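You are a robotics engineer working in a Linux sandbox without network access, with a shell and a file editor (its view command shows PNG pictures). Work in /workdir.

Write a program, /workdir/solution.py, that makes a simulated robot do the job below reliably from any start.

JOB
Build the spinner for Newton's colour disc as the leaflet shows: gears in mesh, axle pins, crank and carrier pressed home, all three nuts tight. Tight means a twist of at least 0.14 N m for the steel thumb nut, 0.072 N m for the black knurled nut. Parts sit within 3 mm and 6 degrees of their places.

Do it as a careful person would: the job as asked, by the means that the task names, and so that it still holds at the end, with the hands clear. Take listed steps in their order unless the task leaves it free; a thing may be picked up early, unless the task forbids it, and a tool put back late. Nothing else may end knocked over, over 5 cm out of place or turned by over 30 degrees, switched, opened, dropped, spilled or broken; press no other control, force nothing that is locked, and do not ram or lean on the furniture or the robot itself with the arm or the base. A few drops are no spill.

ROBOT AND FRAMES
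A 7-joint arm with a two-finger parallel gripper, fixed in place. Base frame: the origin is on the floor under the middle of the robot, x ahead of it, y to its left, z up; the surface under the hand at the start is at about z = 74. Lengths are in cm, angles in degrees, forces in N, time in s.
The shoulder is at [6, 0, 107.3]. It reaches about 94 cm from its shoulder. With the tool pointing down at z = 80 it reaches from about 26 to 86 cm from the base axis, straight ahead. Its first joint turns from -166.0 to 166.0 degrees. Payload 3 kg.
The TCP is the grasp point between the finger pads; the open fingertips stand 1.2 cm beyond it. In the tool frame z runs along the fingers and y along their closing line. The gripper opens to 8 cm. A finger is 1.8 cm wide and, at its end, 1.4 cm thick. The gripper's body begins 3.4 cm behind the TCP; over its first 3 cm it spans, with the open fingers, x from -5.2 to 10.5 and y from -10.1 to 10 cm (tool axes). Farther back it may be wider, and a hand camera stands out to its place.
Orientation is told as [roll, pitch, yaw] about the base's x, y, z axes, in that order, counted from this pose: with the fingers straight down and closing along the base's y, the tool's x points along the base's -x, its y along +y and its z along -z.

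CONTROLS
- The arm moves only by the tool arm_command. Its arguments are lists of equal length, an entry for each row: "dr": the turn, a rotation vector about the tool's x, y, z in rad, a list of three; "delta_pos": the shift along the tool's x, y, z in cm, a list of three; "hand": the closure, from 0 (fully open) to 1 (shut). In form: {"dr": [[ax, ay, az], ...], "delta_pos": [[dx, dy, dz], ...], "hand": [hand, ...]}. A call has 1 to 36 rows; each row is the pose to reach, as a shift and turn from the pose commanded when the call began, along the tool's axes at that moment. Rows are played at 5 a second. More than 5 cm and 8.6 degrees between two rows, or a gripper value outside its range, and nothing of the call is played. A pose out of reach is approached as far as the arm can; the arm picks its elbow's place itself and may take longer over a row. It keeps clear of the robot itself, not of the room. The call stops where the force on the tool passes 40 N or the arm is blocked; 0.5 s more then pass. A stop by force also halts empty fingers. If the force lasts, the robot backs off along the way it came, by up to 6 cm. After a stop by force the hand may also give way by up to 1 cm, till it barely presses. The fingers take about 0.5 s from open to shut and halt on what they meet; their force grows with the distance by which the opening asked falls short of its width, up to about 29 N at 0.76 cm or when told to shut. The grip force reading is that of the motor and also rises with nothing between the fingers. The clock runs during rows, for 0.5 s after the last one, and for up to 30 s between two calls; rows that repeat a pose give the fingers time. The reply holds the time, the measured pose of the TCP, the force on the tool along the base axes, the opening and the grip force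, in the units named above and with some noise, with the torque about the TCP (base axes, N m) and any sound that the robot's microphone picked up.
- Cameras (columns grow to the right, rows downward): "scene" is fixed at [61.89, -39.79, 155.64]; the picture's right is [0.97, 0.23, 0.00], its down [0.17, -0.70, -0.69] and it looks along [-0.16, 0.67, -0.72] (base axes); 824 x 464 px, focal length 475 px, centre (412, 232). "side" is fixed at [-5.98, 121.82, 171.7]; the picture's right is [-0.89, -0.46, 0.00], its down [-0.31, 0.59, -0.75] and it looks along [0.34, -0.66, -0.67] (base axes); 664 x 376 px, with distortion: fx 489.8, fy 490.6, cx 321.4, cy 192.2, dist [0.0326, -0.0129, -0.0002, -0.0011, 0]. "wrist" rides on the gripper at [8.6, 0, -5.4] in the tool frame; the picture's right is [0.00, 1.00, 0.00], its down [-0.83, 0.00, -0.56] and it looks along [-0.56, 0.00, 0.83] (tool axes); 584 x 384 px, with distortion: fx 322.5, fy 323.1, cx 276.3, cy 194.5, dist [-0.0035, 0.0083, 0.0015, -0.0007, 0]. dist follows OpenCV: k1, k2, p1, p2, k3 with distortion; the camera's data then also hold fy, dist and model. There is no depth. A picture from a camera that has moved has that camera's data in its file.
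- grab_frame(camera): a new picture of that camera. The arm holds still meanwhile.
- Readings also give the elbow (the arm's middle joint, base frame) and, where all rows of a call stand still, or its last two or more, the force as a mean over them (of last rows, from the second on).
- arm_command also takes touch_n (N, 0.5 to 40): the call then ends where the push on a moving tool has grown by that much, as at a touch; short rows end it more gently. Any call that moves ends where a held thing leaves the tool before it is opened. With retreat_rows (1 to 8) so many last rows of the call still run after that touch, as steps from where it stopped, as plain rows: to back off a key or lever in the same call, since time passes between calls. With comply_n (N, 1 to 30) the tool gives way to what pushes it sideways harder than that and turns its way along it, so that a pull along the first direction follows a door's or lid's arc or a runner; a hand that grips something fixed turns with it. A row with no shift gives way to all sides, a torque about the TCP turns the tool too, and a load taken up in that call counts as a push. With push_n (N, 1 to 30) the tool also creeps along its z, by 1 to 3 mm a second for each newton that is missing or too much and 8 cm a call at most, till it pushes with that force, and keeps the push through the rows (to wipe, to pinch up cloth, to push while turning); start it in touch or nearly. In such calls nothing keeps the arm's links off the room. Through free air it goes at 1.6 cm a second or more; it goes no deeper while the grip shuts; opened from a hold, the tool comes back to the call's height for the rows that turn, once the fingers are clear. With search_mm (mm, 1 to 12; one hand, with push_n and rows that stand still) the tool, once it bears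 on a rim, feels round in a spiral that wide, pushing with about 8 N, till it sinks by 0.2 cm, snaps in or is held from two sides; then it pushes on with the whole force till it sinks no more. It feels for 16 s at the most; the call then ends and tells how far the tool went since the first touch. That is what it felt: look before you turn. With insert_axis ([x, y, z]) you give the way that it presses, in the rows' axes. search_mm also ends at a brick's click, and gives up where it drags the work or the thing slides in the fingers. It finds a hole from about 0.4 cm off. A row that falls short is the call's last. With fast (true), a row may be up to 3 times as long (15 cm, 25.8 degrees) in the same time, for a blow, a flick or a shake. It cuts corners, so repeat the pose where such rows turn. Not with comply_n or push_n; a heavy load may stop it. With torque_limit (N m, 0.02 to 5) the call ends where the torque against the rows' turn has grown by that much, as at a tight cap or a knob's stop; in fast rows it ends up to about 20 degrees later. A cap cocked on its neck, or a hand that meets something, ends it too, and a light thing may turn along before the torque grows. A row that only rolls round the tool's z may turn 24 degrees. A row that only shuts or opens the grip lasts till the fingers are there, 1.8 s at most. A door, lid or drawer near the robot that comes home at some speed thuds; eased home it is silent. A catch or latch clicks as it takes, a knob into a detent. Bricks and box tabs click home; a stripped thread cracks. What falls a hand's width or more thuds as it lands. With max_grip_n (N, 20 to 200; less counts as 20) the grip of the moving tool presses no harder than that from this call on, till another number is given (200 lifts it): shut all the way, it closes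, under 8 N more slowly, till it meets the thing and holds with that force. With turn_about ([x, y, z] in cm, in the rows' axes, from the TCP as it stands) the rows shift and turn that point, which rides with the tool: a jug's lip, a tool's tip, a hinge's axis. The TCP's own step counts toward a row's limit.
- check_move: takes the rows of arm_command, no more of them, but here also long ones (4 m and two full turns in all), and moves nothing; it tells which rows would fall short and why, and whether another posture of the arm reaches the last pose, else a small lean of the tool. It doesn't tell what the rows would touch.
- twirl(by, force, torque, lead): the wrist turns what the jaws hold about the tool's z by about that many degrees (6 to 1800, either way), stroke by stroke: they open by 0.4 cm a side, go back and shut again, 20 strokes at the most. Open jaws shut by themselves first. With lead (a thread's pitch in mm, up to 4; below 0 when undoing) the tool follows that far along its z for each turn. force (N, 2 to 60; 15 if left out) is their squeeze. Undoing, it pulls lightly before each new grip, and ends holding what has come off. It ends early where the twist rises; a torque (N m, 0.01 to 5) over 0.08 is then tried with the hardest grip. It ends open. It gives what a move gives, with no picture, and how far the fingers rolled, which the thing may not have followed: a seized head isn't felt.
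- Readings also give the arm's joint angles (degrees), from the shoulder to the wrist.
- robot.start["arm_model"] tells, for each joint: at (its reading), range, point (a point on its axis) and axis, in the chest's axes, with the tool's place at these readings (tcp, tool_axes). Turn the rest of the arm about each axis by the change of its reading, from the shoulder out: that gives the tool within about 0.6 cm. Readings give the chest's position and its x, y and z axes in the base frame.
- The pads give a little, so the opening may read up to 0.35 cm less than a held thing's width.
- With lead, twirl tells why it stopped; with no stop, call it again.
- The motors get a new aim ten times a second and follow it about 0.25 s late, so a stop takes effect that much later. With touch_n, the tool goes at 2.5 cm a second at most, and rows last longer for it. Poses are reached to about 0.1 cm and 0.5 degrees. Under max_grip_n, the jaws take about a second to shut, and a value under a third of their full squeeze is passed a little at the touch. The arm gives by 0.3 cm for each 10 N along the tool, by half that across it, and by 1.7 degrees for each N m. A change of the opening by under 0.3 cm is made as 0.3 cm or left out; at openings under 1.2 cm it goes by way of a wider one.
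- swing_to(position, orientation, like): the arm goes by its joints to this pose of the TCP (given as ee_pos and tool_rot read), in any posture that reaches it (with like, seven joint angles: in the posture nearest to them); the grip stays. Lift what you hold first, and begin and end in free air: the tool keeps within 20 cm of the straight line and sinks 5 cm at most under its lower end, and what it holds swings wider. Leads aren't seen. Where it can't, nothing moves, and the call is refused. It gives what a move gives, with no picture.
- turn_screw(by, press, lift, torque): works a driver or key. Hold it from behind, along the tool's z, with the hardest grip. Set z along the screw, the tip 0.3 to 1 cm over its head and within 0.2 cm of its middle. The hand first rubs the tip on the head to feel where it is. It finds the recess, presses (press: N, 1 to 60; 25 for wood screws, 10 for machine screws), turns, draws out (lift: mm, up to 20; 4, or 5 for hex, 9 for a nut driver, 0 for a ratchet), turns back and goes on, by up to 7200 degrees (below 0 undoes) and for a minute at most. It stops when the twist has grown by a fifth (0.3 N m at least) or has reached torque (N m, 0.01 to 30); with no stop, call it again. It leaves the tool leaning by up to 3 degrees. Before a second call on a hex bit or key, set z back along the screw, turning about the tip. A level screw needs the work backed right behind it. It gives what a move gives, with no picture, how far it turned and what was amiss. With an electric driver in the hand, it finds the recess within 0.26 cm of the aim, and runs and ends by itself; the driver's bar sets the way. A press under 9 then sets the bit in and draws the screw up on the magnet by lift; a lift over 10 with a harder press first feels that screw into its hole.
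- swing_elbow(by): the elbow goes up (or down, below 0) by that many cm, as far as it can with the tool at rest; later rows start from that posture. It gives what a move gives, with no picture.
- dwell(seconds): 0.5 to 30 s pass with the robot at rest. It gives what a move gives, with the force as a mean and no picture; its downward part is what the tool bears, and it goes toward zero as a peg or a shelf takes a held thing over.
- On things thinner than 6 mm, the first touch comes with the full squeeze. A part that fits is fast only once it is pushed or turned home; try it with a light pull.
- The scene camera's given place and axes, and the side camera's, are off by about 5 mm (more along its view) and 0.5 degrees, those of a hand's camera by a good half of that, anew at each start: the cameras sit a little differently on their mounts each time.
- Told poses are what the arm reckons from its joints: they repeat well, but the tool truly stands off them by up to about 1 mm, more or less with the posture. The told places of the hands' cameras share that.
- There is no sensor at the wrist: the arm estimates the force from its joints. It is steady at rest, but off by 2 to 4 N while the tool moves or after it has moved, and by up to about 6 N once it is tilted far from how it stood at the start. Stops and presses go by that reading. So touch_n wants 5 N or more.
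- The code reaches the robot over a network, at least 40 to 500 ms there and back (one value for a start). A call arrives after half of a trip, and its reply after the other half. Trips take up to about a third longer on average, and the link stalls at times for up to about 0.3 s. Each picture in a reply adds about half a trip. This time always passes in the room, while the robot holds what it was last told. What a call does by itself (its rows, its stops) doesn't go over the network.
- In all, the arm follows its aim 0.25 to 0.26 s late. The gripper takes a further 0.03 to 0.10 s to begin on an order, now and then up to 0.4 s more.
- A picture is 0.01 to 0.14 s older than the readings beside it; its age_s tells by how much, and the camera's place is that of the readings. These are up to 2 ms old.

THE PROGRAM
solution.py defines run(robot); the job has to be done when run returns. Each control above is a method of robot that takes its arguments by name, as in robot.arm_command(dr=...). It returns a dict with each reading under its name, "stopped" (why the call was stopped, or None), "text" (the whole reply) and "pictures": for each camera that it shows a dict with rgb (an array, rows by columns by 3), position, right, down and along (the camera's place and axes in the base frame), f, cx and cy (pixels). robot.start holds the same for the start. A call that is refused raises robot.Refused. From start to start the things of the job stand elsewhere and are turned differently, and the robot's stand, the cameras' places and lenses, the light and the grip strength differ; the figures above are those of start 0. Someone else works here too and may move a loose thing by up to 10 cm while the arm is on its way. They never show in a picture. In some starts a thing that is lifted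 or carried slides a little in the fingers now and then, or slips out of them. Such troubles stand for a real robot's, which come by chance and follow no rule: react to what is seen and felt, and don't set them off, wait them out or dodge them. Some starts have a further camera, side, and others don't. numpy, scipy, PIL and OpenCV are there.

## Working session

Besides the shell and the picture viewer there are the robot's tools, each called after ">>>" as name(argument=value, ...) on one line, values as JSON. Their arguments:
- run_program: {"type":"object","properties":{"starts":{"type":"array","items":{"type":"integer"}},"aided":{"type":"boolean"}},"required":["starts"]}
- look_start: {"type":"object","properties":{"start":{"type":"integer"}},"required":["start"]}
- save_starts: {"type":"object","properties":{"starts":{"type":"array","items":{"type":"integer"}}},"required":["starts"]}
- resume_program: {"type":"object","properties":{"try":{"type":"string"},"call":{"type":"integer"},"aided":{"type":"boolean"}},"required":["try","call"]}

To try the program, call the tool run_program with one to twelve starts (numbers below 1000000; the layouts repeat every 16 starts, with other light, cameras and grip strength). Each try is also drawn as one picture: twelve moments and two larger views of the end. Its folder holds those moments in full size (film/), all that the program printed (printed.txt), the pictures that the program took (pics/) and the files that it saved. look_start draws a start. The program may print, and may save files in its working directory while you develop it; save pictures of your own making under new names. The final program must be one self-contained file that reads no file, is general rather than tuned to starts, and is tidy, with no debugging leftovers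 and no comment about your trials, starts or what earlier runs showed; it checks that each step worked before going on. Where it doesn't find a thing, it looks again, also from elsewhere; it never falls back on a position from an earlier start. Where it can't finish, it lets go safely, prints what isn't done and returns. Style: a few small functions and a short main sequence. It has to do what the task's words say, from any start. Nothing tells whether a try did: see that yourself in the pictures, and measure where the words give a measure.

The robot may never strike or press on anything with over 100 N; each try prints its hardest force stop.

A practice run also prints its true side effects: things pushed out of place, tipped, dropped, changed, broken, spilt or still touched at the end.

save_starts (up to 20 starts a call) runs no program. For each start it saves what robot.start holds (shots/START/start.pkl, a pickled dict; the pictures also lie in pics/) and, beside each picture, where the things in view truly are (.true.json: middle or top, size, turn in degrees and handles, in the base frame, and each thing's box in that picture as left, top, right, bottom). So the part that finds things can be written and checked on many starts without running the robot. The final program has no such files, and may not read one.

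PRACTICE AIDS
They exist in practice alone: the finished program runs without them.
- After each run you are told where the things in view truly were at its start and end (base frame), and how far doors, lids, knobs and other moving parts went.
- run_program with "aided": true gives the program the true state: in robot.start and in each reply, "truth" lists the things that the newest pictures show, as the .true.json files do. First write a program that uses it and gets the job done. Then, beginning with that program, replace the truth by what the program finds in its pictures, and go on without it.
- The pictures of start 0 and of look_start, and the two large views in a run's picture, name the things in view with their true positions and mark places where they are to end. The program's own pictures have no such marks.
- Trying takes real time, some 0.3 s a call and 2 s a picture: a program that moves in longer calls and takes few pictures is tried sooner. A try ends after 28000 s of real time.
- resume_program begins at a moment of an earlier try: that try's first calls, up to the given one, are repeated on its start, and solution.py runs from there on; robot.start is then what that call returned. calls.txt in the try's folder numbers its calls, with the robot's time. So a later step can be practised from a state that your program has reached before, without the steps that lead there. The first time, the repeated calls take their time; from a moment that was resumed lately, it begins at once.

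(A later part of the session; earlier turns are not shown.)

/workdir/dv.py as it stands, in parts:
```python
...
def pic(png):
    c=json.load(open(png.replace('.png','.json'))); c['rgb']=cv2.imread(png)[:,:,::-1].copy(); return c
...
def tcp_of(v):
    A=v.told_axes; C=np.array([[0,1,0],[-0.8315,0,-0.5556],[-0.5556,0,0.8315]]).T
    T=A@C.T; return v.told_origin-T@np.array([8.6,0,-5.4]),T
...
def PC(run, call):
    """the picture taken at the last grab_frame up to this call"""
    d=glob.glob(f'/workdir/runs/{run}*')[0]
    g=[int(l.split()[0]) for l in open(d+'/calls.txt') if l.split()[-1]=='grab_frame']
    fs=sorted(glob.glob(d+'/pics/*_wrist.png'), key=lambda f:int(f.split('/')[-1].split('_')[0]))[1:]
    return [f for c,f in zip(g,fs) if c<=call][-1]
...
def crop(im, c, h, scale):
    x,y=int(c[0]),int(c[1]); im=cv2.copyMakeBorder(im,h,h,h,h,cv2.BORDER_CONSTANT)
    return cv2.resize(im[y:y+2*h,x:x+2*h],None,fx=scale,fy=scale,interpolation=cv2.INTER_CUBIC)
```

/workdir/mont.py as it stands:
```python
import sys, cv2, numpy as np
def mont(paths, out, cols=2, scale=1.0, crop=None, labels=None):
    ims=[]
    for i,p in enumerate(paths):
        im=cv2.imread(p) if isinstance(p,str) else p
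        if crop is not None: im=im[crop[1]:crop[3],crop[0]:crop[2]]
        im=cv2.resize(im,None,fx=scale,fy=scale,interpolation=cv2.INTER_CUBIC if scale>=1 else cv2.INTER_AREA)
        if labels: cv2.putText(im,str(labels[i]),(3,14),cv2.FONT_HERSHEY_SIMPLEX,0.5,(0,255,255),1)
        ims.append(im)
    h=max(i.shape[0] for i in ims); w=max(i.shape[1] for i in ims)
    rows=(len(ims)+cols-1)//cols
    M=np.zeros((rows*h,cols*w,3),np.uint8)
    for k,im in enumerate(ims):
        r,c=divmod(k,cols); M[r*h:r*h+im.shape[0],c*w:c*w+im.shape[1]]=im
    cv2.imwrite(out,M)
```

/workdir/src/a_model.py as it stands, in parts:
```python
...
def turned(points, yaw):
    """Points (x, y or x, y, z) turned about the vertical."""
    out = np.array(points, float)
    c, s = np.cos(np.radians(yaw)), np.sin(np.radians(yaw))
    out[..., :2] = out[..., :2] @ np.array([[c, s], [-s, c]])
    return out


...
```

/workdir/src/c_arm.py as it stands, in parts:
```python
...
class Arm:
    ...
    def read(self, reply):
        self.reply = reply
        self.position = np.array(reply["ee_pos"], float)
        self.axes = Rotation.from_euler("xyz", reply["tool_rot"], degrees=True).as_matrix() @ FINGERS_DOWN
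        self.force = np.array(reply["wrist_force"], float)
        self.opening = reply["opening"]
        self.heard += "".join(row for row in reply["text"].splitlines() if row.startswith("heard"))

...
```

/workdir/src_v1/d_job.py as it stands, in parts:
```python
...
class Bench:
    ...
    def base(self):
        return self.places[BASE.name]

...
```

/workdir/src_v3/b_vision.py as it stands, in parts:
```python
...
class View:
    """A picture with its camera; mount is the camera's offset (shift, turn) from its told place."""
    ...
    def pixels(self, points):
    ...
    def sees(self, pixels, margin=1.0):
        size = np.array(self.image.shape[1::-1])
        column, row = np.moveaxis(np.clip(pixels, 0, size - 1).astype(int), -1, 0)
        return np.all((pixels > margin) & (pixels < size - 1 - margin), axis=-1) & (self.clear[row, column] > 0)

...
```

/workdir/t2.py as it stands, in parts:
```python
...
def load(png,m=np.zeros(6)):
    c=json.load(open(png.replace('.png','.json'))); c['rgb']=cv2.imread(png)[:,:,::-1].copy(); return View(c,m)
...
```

```bash
cd /workdir
python3 - <<'E'
from dv import *
import os
items=[('014_start8',None),('015_start21',None),('016_start20',None),('014_start11',None),('014_start12',None),('014_start15',None)]
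for r,_ in items:
    print(r); print(''.join(l[:150]+'\n' for l in open(f'runs/{r}/log.txt').read().split('\n') if 'SEARCH' in l or 'again' in l)[:900])
E
```

```text
014_start8
  SEARCH disc spindle [35.59 60.19] upright 75.7 [32.6  57.29 12.  ] 0.6
    again [32.53 57.29 15.75] 0.64
  SEARCH axle pin [51.01 50.87] upright 75.6 [53.35 63.11  0.  ] 0.38
    again [53.75 64.05  0.  ] 0.17
  SEARCH axle pin [39.74 38.14] upright 75.6 [33.8 39.4  0. ] 0.36
  SEARCH axle pin [34.35 54.27] upright 75.6 [23.73 51.48  0.  ] 0.32
  SEARCH axle pin [45.62 66.99] upright 75.6 [52.46 65.01  0.  ] 0.52
    again [53.01 65.08  0.  ] 0.43
  SEARCH axle pin [62.28 63.6 ] upright 75.6 [53.37 64.95  0.  ] 0.43
    again [52.95 65.16  0.  ] 0.4
  SEARCH axle pin [67.67 47.47] upright 78.3 [56.78 50.26  0.  ] 0.3
  SEARCH axle pin [56.4  34.75] upright 78.3 [55.14 48.61  0.  ] 0.41
    again [55.32 50.09  0.  ] 0.12
  SEARCH axle pin [51.01 50.87] upright 78.3 [49.93 42.77  0.  ] 0.61
    again [49.28 42.18  0.  ] 0.28
  SEARCH axle pin [39.74 38.14] upright 75.6 [37.4  39.04  0. 
015_start21

016_start20

014_start11
  SEARCH disc spindle [24.76 46.93] lying 74.0 [27.9  43.79 54.  ] 0.37
  SEARCH disc spindle [18.45 31.15] lying 74.0 [ 22.72  32.53 318.  ] 0.4
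    again [ 23.7   31.39 319.5 ] 0.26
  SEARCH disc spindle [ 7.93 44.5 ] lying 74.0 [16.72 43.25 48.  ] 0.39
    again [17.25 43.55 43.5 ] 0.35
  SEARCH disc spindle [14.24 60.29] lying 74.0 [  6.84  55.27 324.  ] 0.32
  SEARCH disc spindle [31.07 62.72] lying 74.0 [ 42.86  55.19 108.  ] 0.27
  SEARCH disc spindle [41.59 49.36] lying 74.0 [ 45.85  49.86 306.  ] 0.62
    again [ 45.63  49.86 303.  ] 0.59

014_start12
  SEARCH disc spindle [31.03 56.05] lying 74.0 [32.66 52.04 36.  ] 0.35
  SEARCH disc spindle [24.1  40.53] lying 74.0 [ 13.43  49.56 228.  ] 0.27
  SEARCH disc spindle [14.12 54.29] lying 74.0 [ 8.6  65.58 48.  ] 0.46
    again [ 9.44 65.58 45.  ] 0.48
  SEARCH disc spindle [21.04 69.81] lying 74.0 [13.26 69.06 42.  ] 0.51
    again [14.03 68.98 37.5 ] 0.51
  SEARCH disc spindle [14.03 68.98] lying 74.0 [  6.25  63.72 132.  ] 0.35
  SEARCH disc spindle [12.07 52.1 ] lying 74.0 [21.36 52.73 48.  ] 0.38
  SEARCH disc spindle [-1.57 62.24] lying 74.0 [  8.21  55.59 222.  ] 0.36
  SEARCH disc spindle [ 0.39 79.13] lying 74.0 [ -4.76  74.86 132.  ] 0.37
  SEARCH disc spindle [15.99 85.87] lying 74.0 [20.13 91.02  6.  ] 0.34
  SEARCH disc spindle [29.64 75.73] lying 74.0 [ 17.21  70.21 306.  ] 0.27
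  SEARCH disc spindle [27.68 58.84] lying 74.0 [32.82 51.94 36.  ] 0.32
  SEARCH disc spindle [
014_start15
  SEARCH disc spindle [29.12 55.89] lying 74.0 [31.38 52.12 36.  ] 0.34
  SEARCH disc spindle [22.62 40.18] lying 74.0 [ 16.22  45.82 132.  ] 0.57
    again [ 16.45  45.98 132.  ] 0.6
  SEARCH disc spindle [16.45 45.98] lying 74.0 [ 16.58  45.73 132.  ] 0.56
    again [ 16.58  45.96 132.  ] 0.64
  SEARCH disc spindle [16.58 45.96] lying 74.0 [ 16.83  46.08 132.  ] 0.55
    again [ 16.52  46.01 132.  ] 0.61
  SEARCH disc spindle [16.52 46.01] lying 74.0 [ 16.52  45.75 132.  ] 0.55
    again [ 16.6   45.91 132.  ] 0.6
  SEARCH disc spindle [16.6  45.91] lying 74.0 [ 16.48  45.78 132.  ] 0.56
    again [ 16.55  46.01 132.  ] 0.63
```

```bash
cd /workdir && python3 - <<'E'
from dv import *
ims=[]
def best(run, p, z=74.5, n=1):
    out=[]
    for f in sorted(glob.glob(f'runs/{run}/pics/*_wrist.png')):
        v=View(pic(f)); u=v.pixels(np.array([*p,z]))
        if v.sees(u,40) and u[1]<270: out.append((np.linalg.norm(v.origin-[*p,z]),f,u))
    return sorted(out,key=lambda t:t[0])
import pickle
for s in (11,12,15):
    t=[x for x in json.load(open(glob.glob(f'shots/{s}/pics/*scene.true.json')[0])) if 'disc spindle' in json.dumps(x)]
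    print(s,t)
for run,p in (('014_start11',(44,52)),('016_start20',(51.8,44.6)),('014_start8',(37.4,52.0))):
    b=best(run,p); print(run,[(round(d),f[-13:-10]) for d,f,u in b[:6]])
E
ls runs/014_start8/pics/*.png | wc -l; grep -n "axle pin" runs/014_start8/printed.txt | head
```

```text
11 []
12 []
15 []
014_start11 [(24, '059'), (30, '057'), (31, '054'), (35, '121'), (38, '106'), (38, '165')]
016_start20 [(21, '021'), (21, '023'), (24, '016'), (26, '018'), (30, '011'), (30, '026')]
014_start8 [(23, '037'), (24, '144'), (24, '042'), (26, '039'), (26, '142'), (28, '111')]
52
1:Not done: the axle pin was not found
```

```bash
cd /workdir && python3 - <<'E'
import json,glob,pickle
for s in (11,12,15):
    fs=glob.glob(f'shots/{s}/pics/*.true.json'); 
    for f in fs:
        d=json.load(open(f)); 
        items=d if isinstance(d,list) else d.get('things',d)
        for it in (items if isinstance(items,list) else [dict(name=k,**v) if isinstance(v,dict) else {} for k,v in items.items()]):
            if 'disc spindle' in str(it): print(s,f[-20:],str(it)[:260])
E
python3 - <<'E'
import sys; sys.path.insert(0,'/workdir')
from dv import *
f20=sorted(glob.glob('runs/016_start20/pics/*_wrist.png'))[-3:]
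f12=sorted(glob.glob('runs/014_start12/pics/*_wrist.png')); f15=sorted(glob.glob('runs/014_start15/pics/*_wrist.png'))
print([f[-13:-10] for f in f12]); print([f[-13:-10] for f in f15])
E
```

```text
11 /000_wrist.true.json {'name': 'disc spindle', 'centre': [44.6, 51.8, 75.2], 'size': [2.7, 2.7, 9.3], 'yaw': -168.0, 'tilt': 100, 'foot_top_z': [72.6, 77.8], 'box': [303, 259, 356, 278]}
11 s/000_side.true.json {'name': 'disc spindle', 'centre': [44.6, 51.8, 75.2], 'size': [2.7, 2.7, 9.3], 'yaw': -168.0, 'tilt': 100, 'foot_top_z': [72.6, 77.8], 'box': [249, 215, 262, 236]}
11 /000_scene.true.json {'name': 'disc spindle', 'centre': [44.6, 51.8, 75.2], 'size': [2.7, 2.7, 9.3], 'yaw': -168.0, 'tilt': 100, 'foot_top_z': [72.6, 77.8], 'box': [433, 145, 443, 175]}
12 /000_wrist.true.json {'name': 'disc spindle', 'centre': [10.2, 66.0, 75.2], 'size': [2.7, 2.7, 9.3], 'yaw': -54.0, 'tilt': 100, 'foot_top_z': [73.0, 77.3], 'box': [400, -10, 444, 72]}
12 s/000_side.true.json {'name': 'disc spindle', 'centre': [10.2, 66.0, 75.2], 'size': [2.7, 2.7, 9.3], 'yaw': -54.0, 'tilt': 100, 'foot_top_z': [73.0, 77.3], 'box': [226, 318, 250, 347]}
12 /000_scene.true.json {'name': 'disc spindle', 'centre': [10.2, 66.0, 75.2], 'size': [2.7, 2.7, 9.3], 'yaw': -54.0, 'tilt': 100, 'foot_top_z': [73.0, 77.3], 'box': [324, 124, 350, 134]}
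15 /000_wrist.true.json {'name': 'disc spindle', 'centre': [21.0, 45.2, 75.0], 'size': [2.7, 2.7, 9.3], 'yaw': -59.0, 'tilt': 106, 'foot_top_z': [71.9, 78.1]}
15 s/000_side.true.json {'name': 'disc spindle', 'centre': [21.0, 45.2, 75.0], 'size': [2.7, 2.7, 9.3], 'yaw': -59.0, 'tilt': 106, 'foot_top_z': [71.9, 78.1], 'box': [199, 165, 231, 191]}
15 /000_scene.true.json {'name': 'disc spindle', 'centre': [21.0, 45.2, 75.0], 'size': [2.7, 2.7, 9.3], 'yaw': -59.0, 'tilt': 106, 'foot_top_z': [71.9, 78.1], 'box': [425, 172, 452, 182]}
['000', '003', '005', '008', '011', '013', '016', '018', '021', '023', '026', '029', '032', '034', '037', '040', '042', '045', '048', '050', '053', '070', '081', '084', '086', '089', '091', '093', '096', '099', '101', '104', '106', '109', '111', '113', '116', '118', '120', '123', '125', '127', '130']
['000', '003', '005', '008', '011', '013', '016', '018', '021', '023', '026', '029', '032', '034', '037', '039', '042', '044', '056', '058', '061', '063', '066', '068', '071', '081', '083', '086', '088', '090', '093', '096', '106', '108', '110', '113', '115', '118', '120', '129', '132', '134', '136', '139', '141', '143']
```

```bash
cd /workdir && python3 - <<'E'
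from dv import *
ims=[];lab=[]
def best(run, p, z, lo=0):
    out=[]
    for f in sorted(glob.glob(f'runs/{run}/pics/*_wrist.png')):
        if int(f[-13:-10])<lo: continue
        v=View(pic(f)); u=v.pixels(np.array([*p,z]))
        if v.sees(u,30) and u[1]<270: out.append((np.linalg.norm(v.origin-[*p,z]),f,u))
    return sorted(out,key=lambda t:t[0])
for run,p,z,lo in (('014_start11',(44.6,51.8),75,0),('014_start12',(10.2,66),75,0),('014_start15',(21,45.2),75,0),('016_start20',(51.8,44.6),77,45),('014_start8',(37.4,52.0),74.5,90)):
    b=best(run,p,z,lo)
    for d,f,u in b[:2]:
        ims.append(crop(cv2.imread(f),u,80,2.2)); lab.append(f'{run[4:]} {f[-13:-10]} d{d:.0f}')
mont(ims,'v/m.png',cols=5,labels=lab)
E
```

```text
(no output)
```

View /workdir/v/m.png

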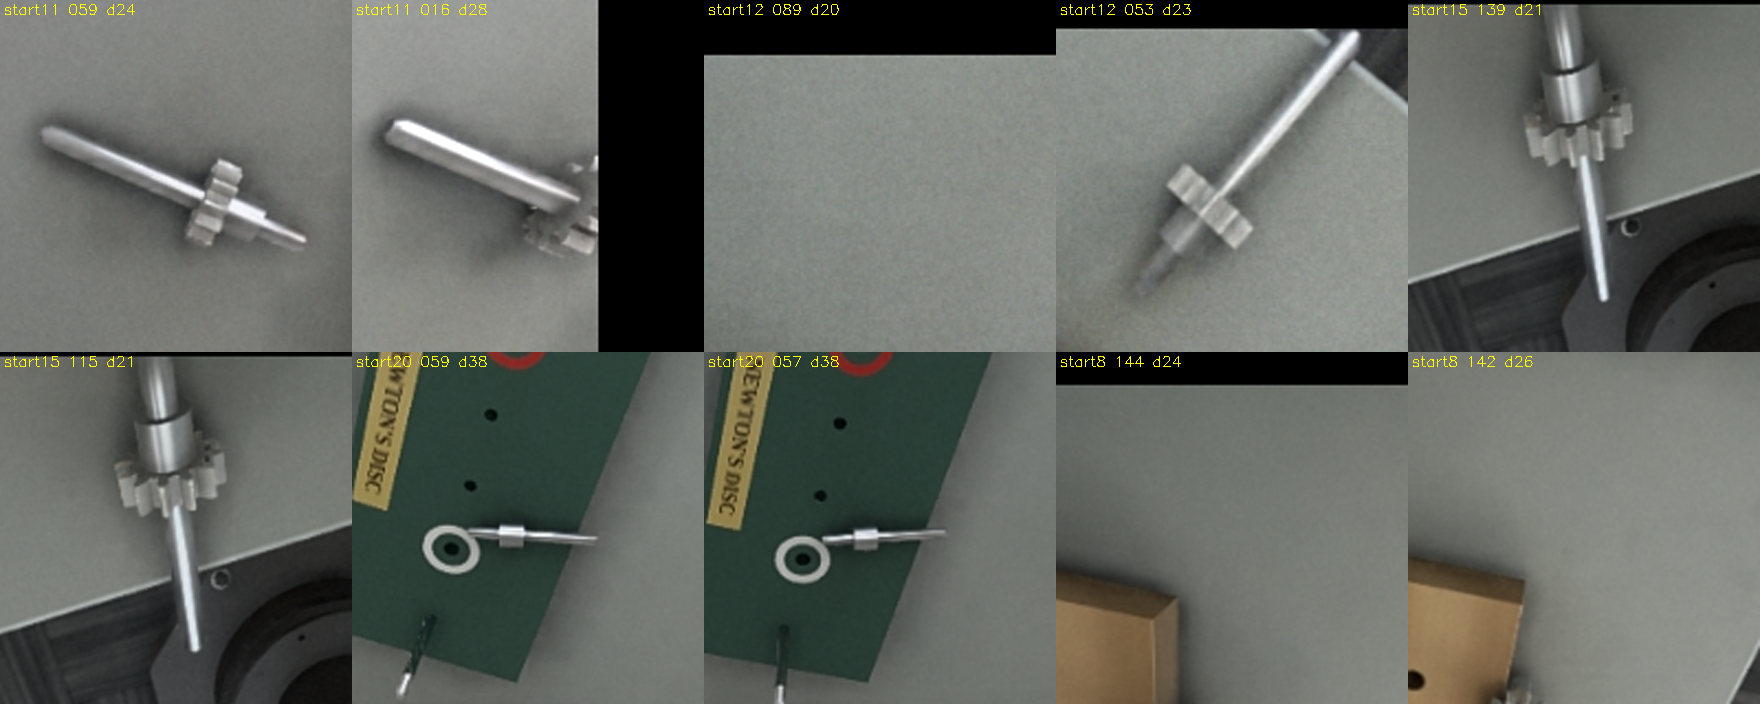

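```bash
cd /workdir
for p in "spacer" "blue gear" "yellow gear" "disc spindle" "crank spindle" "pillar" "bridge" "bush" "colour disc"; do echo -n "$p: "; for d in runs/015_* runs/016_*; do awk -v P="== $p #" 'index($0,"== ")==1{on=(index($0,P)==1)} on&&/in hand/{for(i=1;i<=NF;i++) if($i=="rise") h=$(i+1); n=0} on&&/  lower/{s=$0; sub(/.*lower \[/,"",s); sub(/\].*/,"",s); k=split(s,a," "); g=a[k]; n++} on&&/seated/{for(i=1;i<=NF;i++) if($i=="rise") r=$(i+1); printf "%s%s/%s ", (h<-0.3?"H" h ":":""), g (n>1?"x" n:""), r}' $d/log.txt; done; echo; done
```

```text
spacer: 0.01/0.01 -0.02/-0.07 0.07/0.12 0.03/0.04 0.03/-0.06 0.07/0.12 0.03/0.03 0.08/0.05 0.03/0.11 -0.04/-0.10 -0.05/-0.14 0.04/0.03 0.03/-0.03 0.05/0.02 
blue gear: H-0.82:0.01/-0.05 -0.06/-0.03 H-0.57:-0.01/-0.06 H-0.73:0.01/0.02 0.04/-0.11 H-1.00:0.x2/-0.11 -0./-0.08 0.01/-0.03 0.06/0.09 -0.08/0.03 -0.02x2/-0.06 H-0.90:-0.03/-0.09 -0./-0.03 0.07/0.06 
yellow gear: 0.02/-0.00 -0.15x2/0.13 0.01/0.15 -0.05/0.01 -0.04/0.02 0.02/0.13 0.02/0.06 0.04/0.10 0.06/0.19 -0.03/-0.01 -0.05/0.06 H-0.53:-0.04/0.12 0.04/0.10 -0.02/-0.04 
disc spindle: -0.01/-0.07 -0.07/-0.04 0.02/-0.02 H-0.81:-0.03/-0.01 0.01/-0.05 -0.01x2/-0.08 -0.02x2/-0.08 -0.02/-0.06 0./-0.07 -0.04/-0.04 -0.03/-0.07 H-0.84:0./-0.05 -0.08x2/-0.10 0.05/-0.10 0.04/0.00 
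crank spindle: 0.01/-0.00 -0.08/0.11 0.01/0.08 0.02/0.03 -0.02x2/-0.06 0.11/0.08 -0.02/0.02 0.11/0.16 0.02/0.07 -0.03/0.03 -0.02x2/-0.10 0.1/0.07 -0./0.12 
pillar: -0.02x2/-0.06 -0.06x3/-0.27 -0.09x2/-0.17 -0.02/-0.04 -0.06/-0.03 0.01x3/-0.25 0.06x2/0.02 -0.08x2/-0.20 -0.04/-0.11 -0.11x2/0.07 -0.04/-0.04 -0.12x2/-0.17 -0.01x2/-0.10 0./-0.00 -0.07x2/-0.11 0.03/-0.06 -0.16x2/-0.10 -0.04x2/-0.04 -0.02/0.05 -0.08x2/0.55 -0.08x3/-0.24 -0.05x2/0.07 -0.02/0.09 -0.03x3/-0.13 0./-0.07 -0.07x2/-0.02 
bridge: -0.1/-0.07 0.03x2/0.08 0.09x2/-0.10 -0.1x2/-0.00 0.01x2/-0.01 
bush: -0.19x2/-0.20 0.28/0.31 -0.04x2/0.21 0.07x2/-0.17 0.x2/-0.03 0.04x3/0.05 0.03x2/-0.05 0.07/0.21 0.14x2/0.26 -0.03x2/0.07 0.04x2/0.04 
colour disc: 0.03/-0.01 
```

```bash
cd /workdir && cat > t9.py <<'E'
from dv import *
import re,collections
res=collections.defaultdict(list)
for d in sorted(glob.glob('runs/015_*')+glob.glob('runs/016_*')):
    run=d.split('/')[1]; txt=open(d+'/log.txt').read()
    for m in re.finditer(r'== ([a-z ]+) #(\d+) t=[^\n]*\n((?:(?!== ).*\n)*)',txt):
        name,n,body=m[1],int(m[2]),m[3]
        if 'MISHAP' in body or 'SEEK' in body or 'slid' in body: continue
        low=re.findall(r'lower \[([^\]]*)\][^#]*#(\d+)',body)
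        if not low or name in('axle pin','crank','carrier','on stud','thumb nut','black nut'): continue
        st=pickle.load(open(f'{d}/state_{n:04d}.pkl','rb')); base=st['bench']['places'][('L',0)]
        k=len(st['bench']['fitted']); e=np.array([float(x) for x in low[-1][0].split()])
        v=View(pic(PC(run,int(low[-1][1])+6))); tcp,T=tcp_of(v); yaw=np.degrees(np.arctan2(-T[1,0],-T[0,0]))
        bear=np.degrees(np.arctan2(tcp[1],tcp[0]-6))
        res[(k,name)].append(np.r_[turned(e[:2],-base[2]),turned(e[:2],-yaw),turned(e[:2],-bear),len(low)>1])
for k in sorted(res):
    a=np.array(res[k]); print(k,len(a),'base',a[:,:2].mean(0),a[:,:2].std(0),'hand',a[:,2:4].mean(0),a[:,2:4].std(0),'radial',a[:,4:6].mean(0),a[:,4:6].std(0),'searched',a[:,6].mean().round(2))
E
python3 t9.py
```

```text
(2, 'disc spindle') 15 base [-0.03 -0.  ] [0.07 0.06] hand [-0.03  0.02] [0.06 0.07] radial [-0.03 -0.01] [0.07 0.05] searched 0.2
(3, 'spacer') 14 base [-0.01 -0.02] [0.04 0.03] hand [-0.   -0.02] [0.04 0.03] radial [ 0.01 -0.01] [0.04 0.04] searched 0.0
(4, 'blue gear') 14 base [0.02 0.01] [0.06 0.03] hand [-0.02 -0.02] [0.05 0.04] radial [0.03 0.01] [0.05 0.03] searched 0.14
(5, 'yellow gear') 14 base [-0.01  0.  ] [0.07 0.05] hand [0.02 0.02] [0.07 0.05] radial [0.02 0.03] [0.05 0.07] searched 0.07
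(6, 'crank spindle') 13 base [-0.02 -0.01] [0.08 0.03] hand [-0.    0.02] [0.08 0.03] radial [-0.01  0.01] [0.07 0.04] searched 0.15
(7, 'pillar') 13 base [ 0.01 -0.01] [0.06 0.04] hand [-0.02 -0.02] [0.05 0.04] radial [ 0.   -0.03] [0.05 0.04] searched 0.54
(8, 'pillar') 13 base [-0.06 -0.01] [0.09 0.03] hand [-0.01  0.05] [0.05 0.08] radial [-0.05  0.02] [0.09 0.03] searched 0.77
(9, 'bridge') 4 base [-0.03 -0.01] [0.12 0.04] hand [0.01 0.02] [0.12 0.05] radial [0.   0.01] [0.12 0.05] searched 0.75
(10, 'bush') 5 base [-0.03  0.03] [0.09 0.05] hand [ 0.01 -0.03] [0.08 0.08] radial [0.01 0.  ] [0.03 0.11] searched 0.8
(11, 'bush') 4 base [-0.15 -0.02] [0.09 0.09] hand [-0.04  0.03] [0.19 0.06] radial [-0.06  0.03] [0.13 0.14] searched 1.0
(16, 'colour disc') 1 base [0.06 0.09] [0. 0.] hand [-0.   -0.11] [0. 0.] radial [ 0.08 -0.08] [0. 0.] searched 0.0
```

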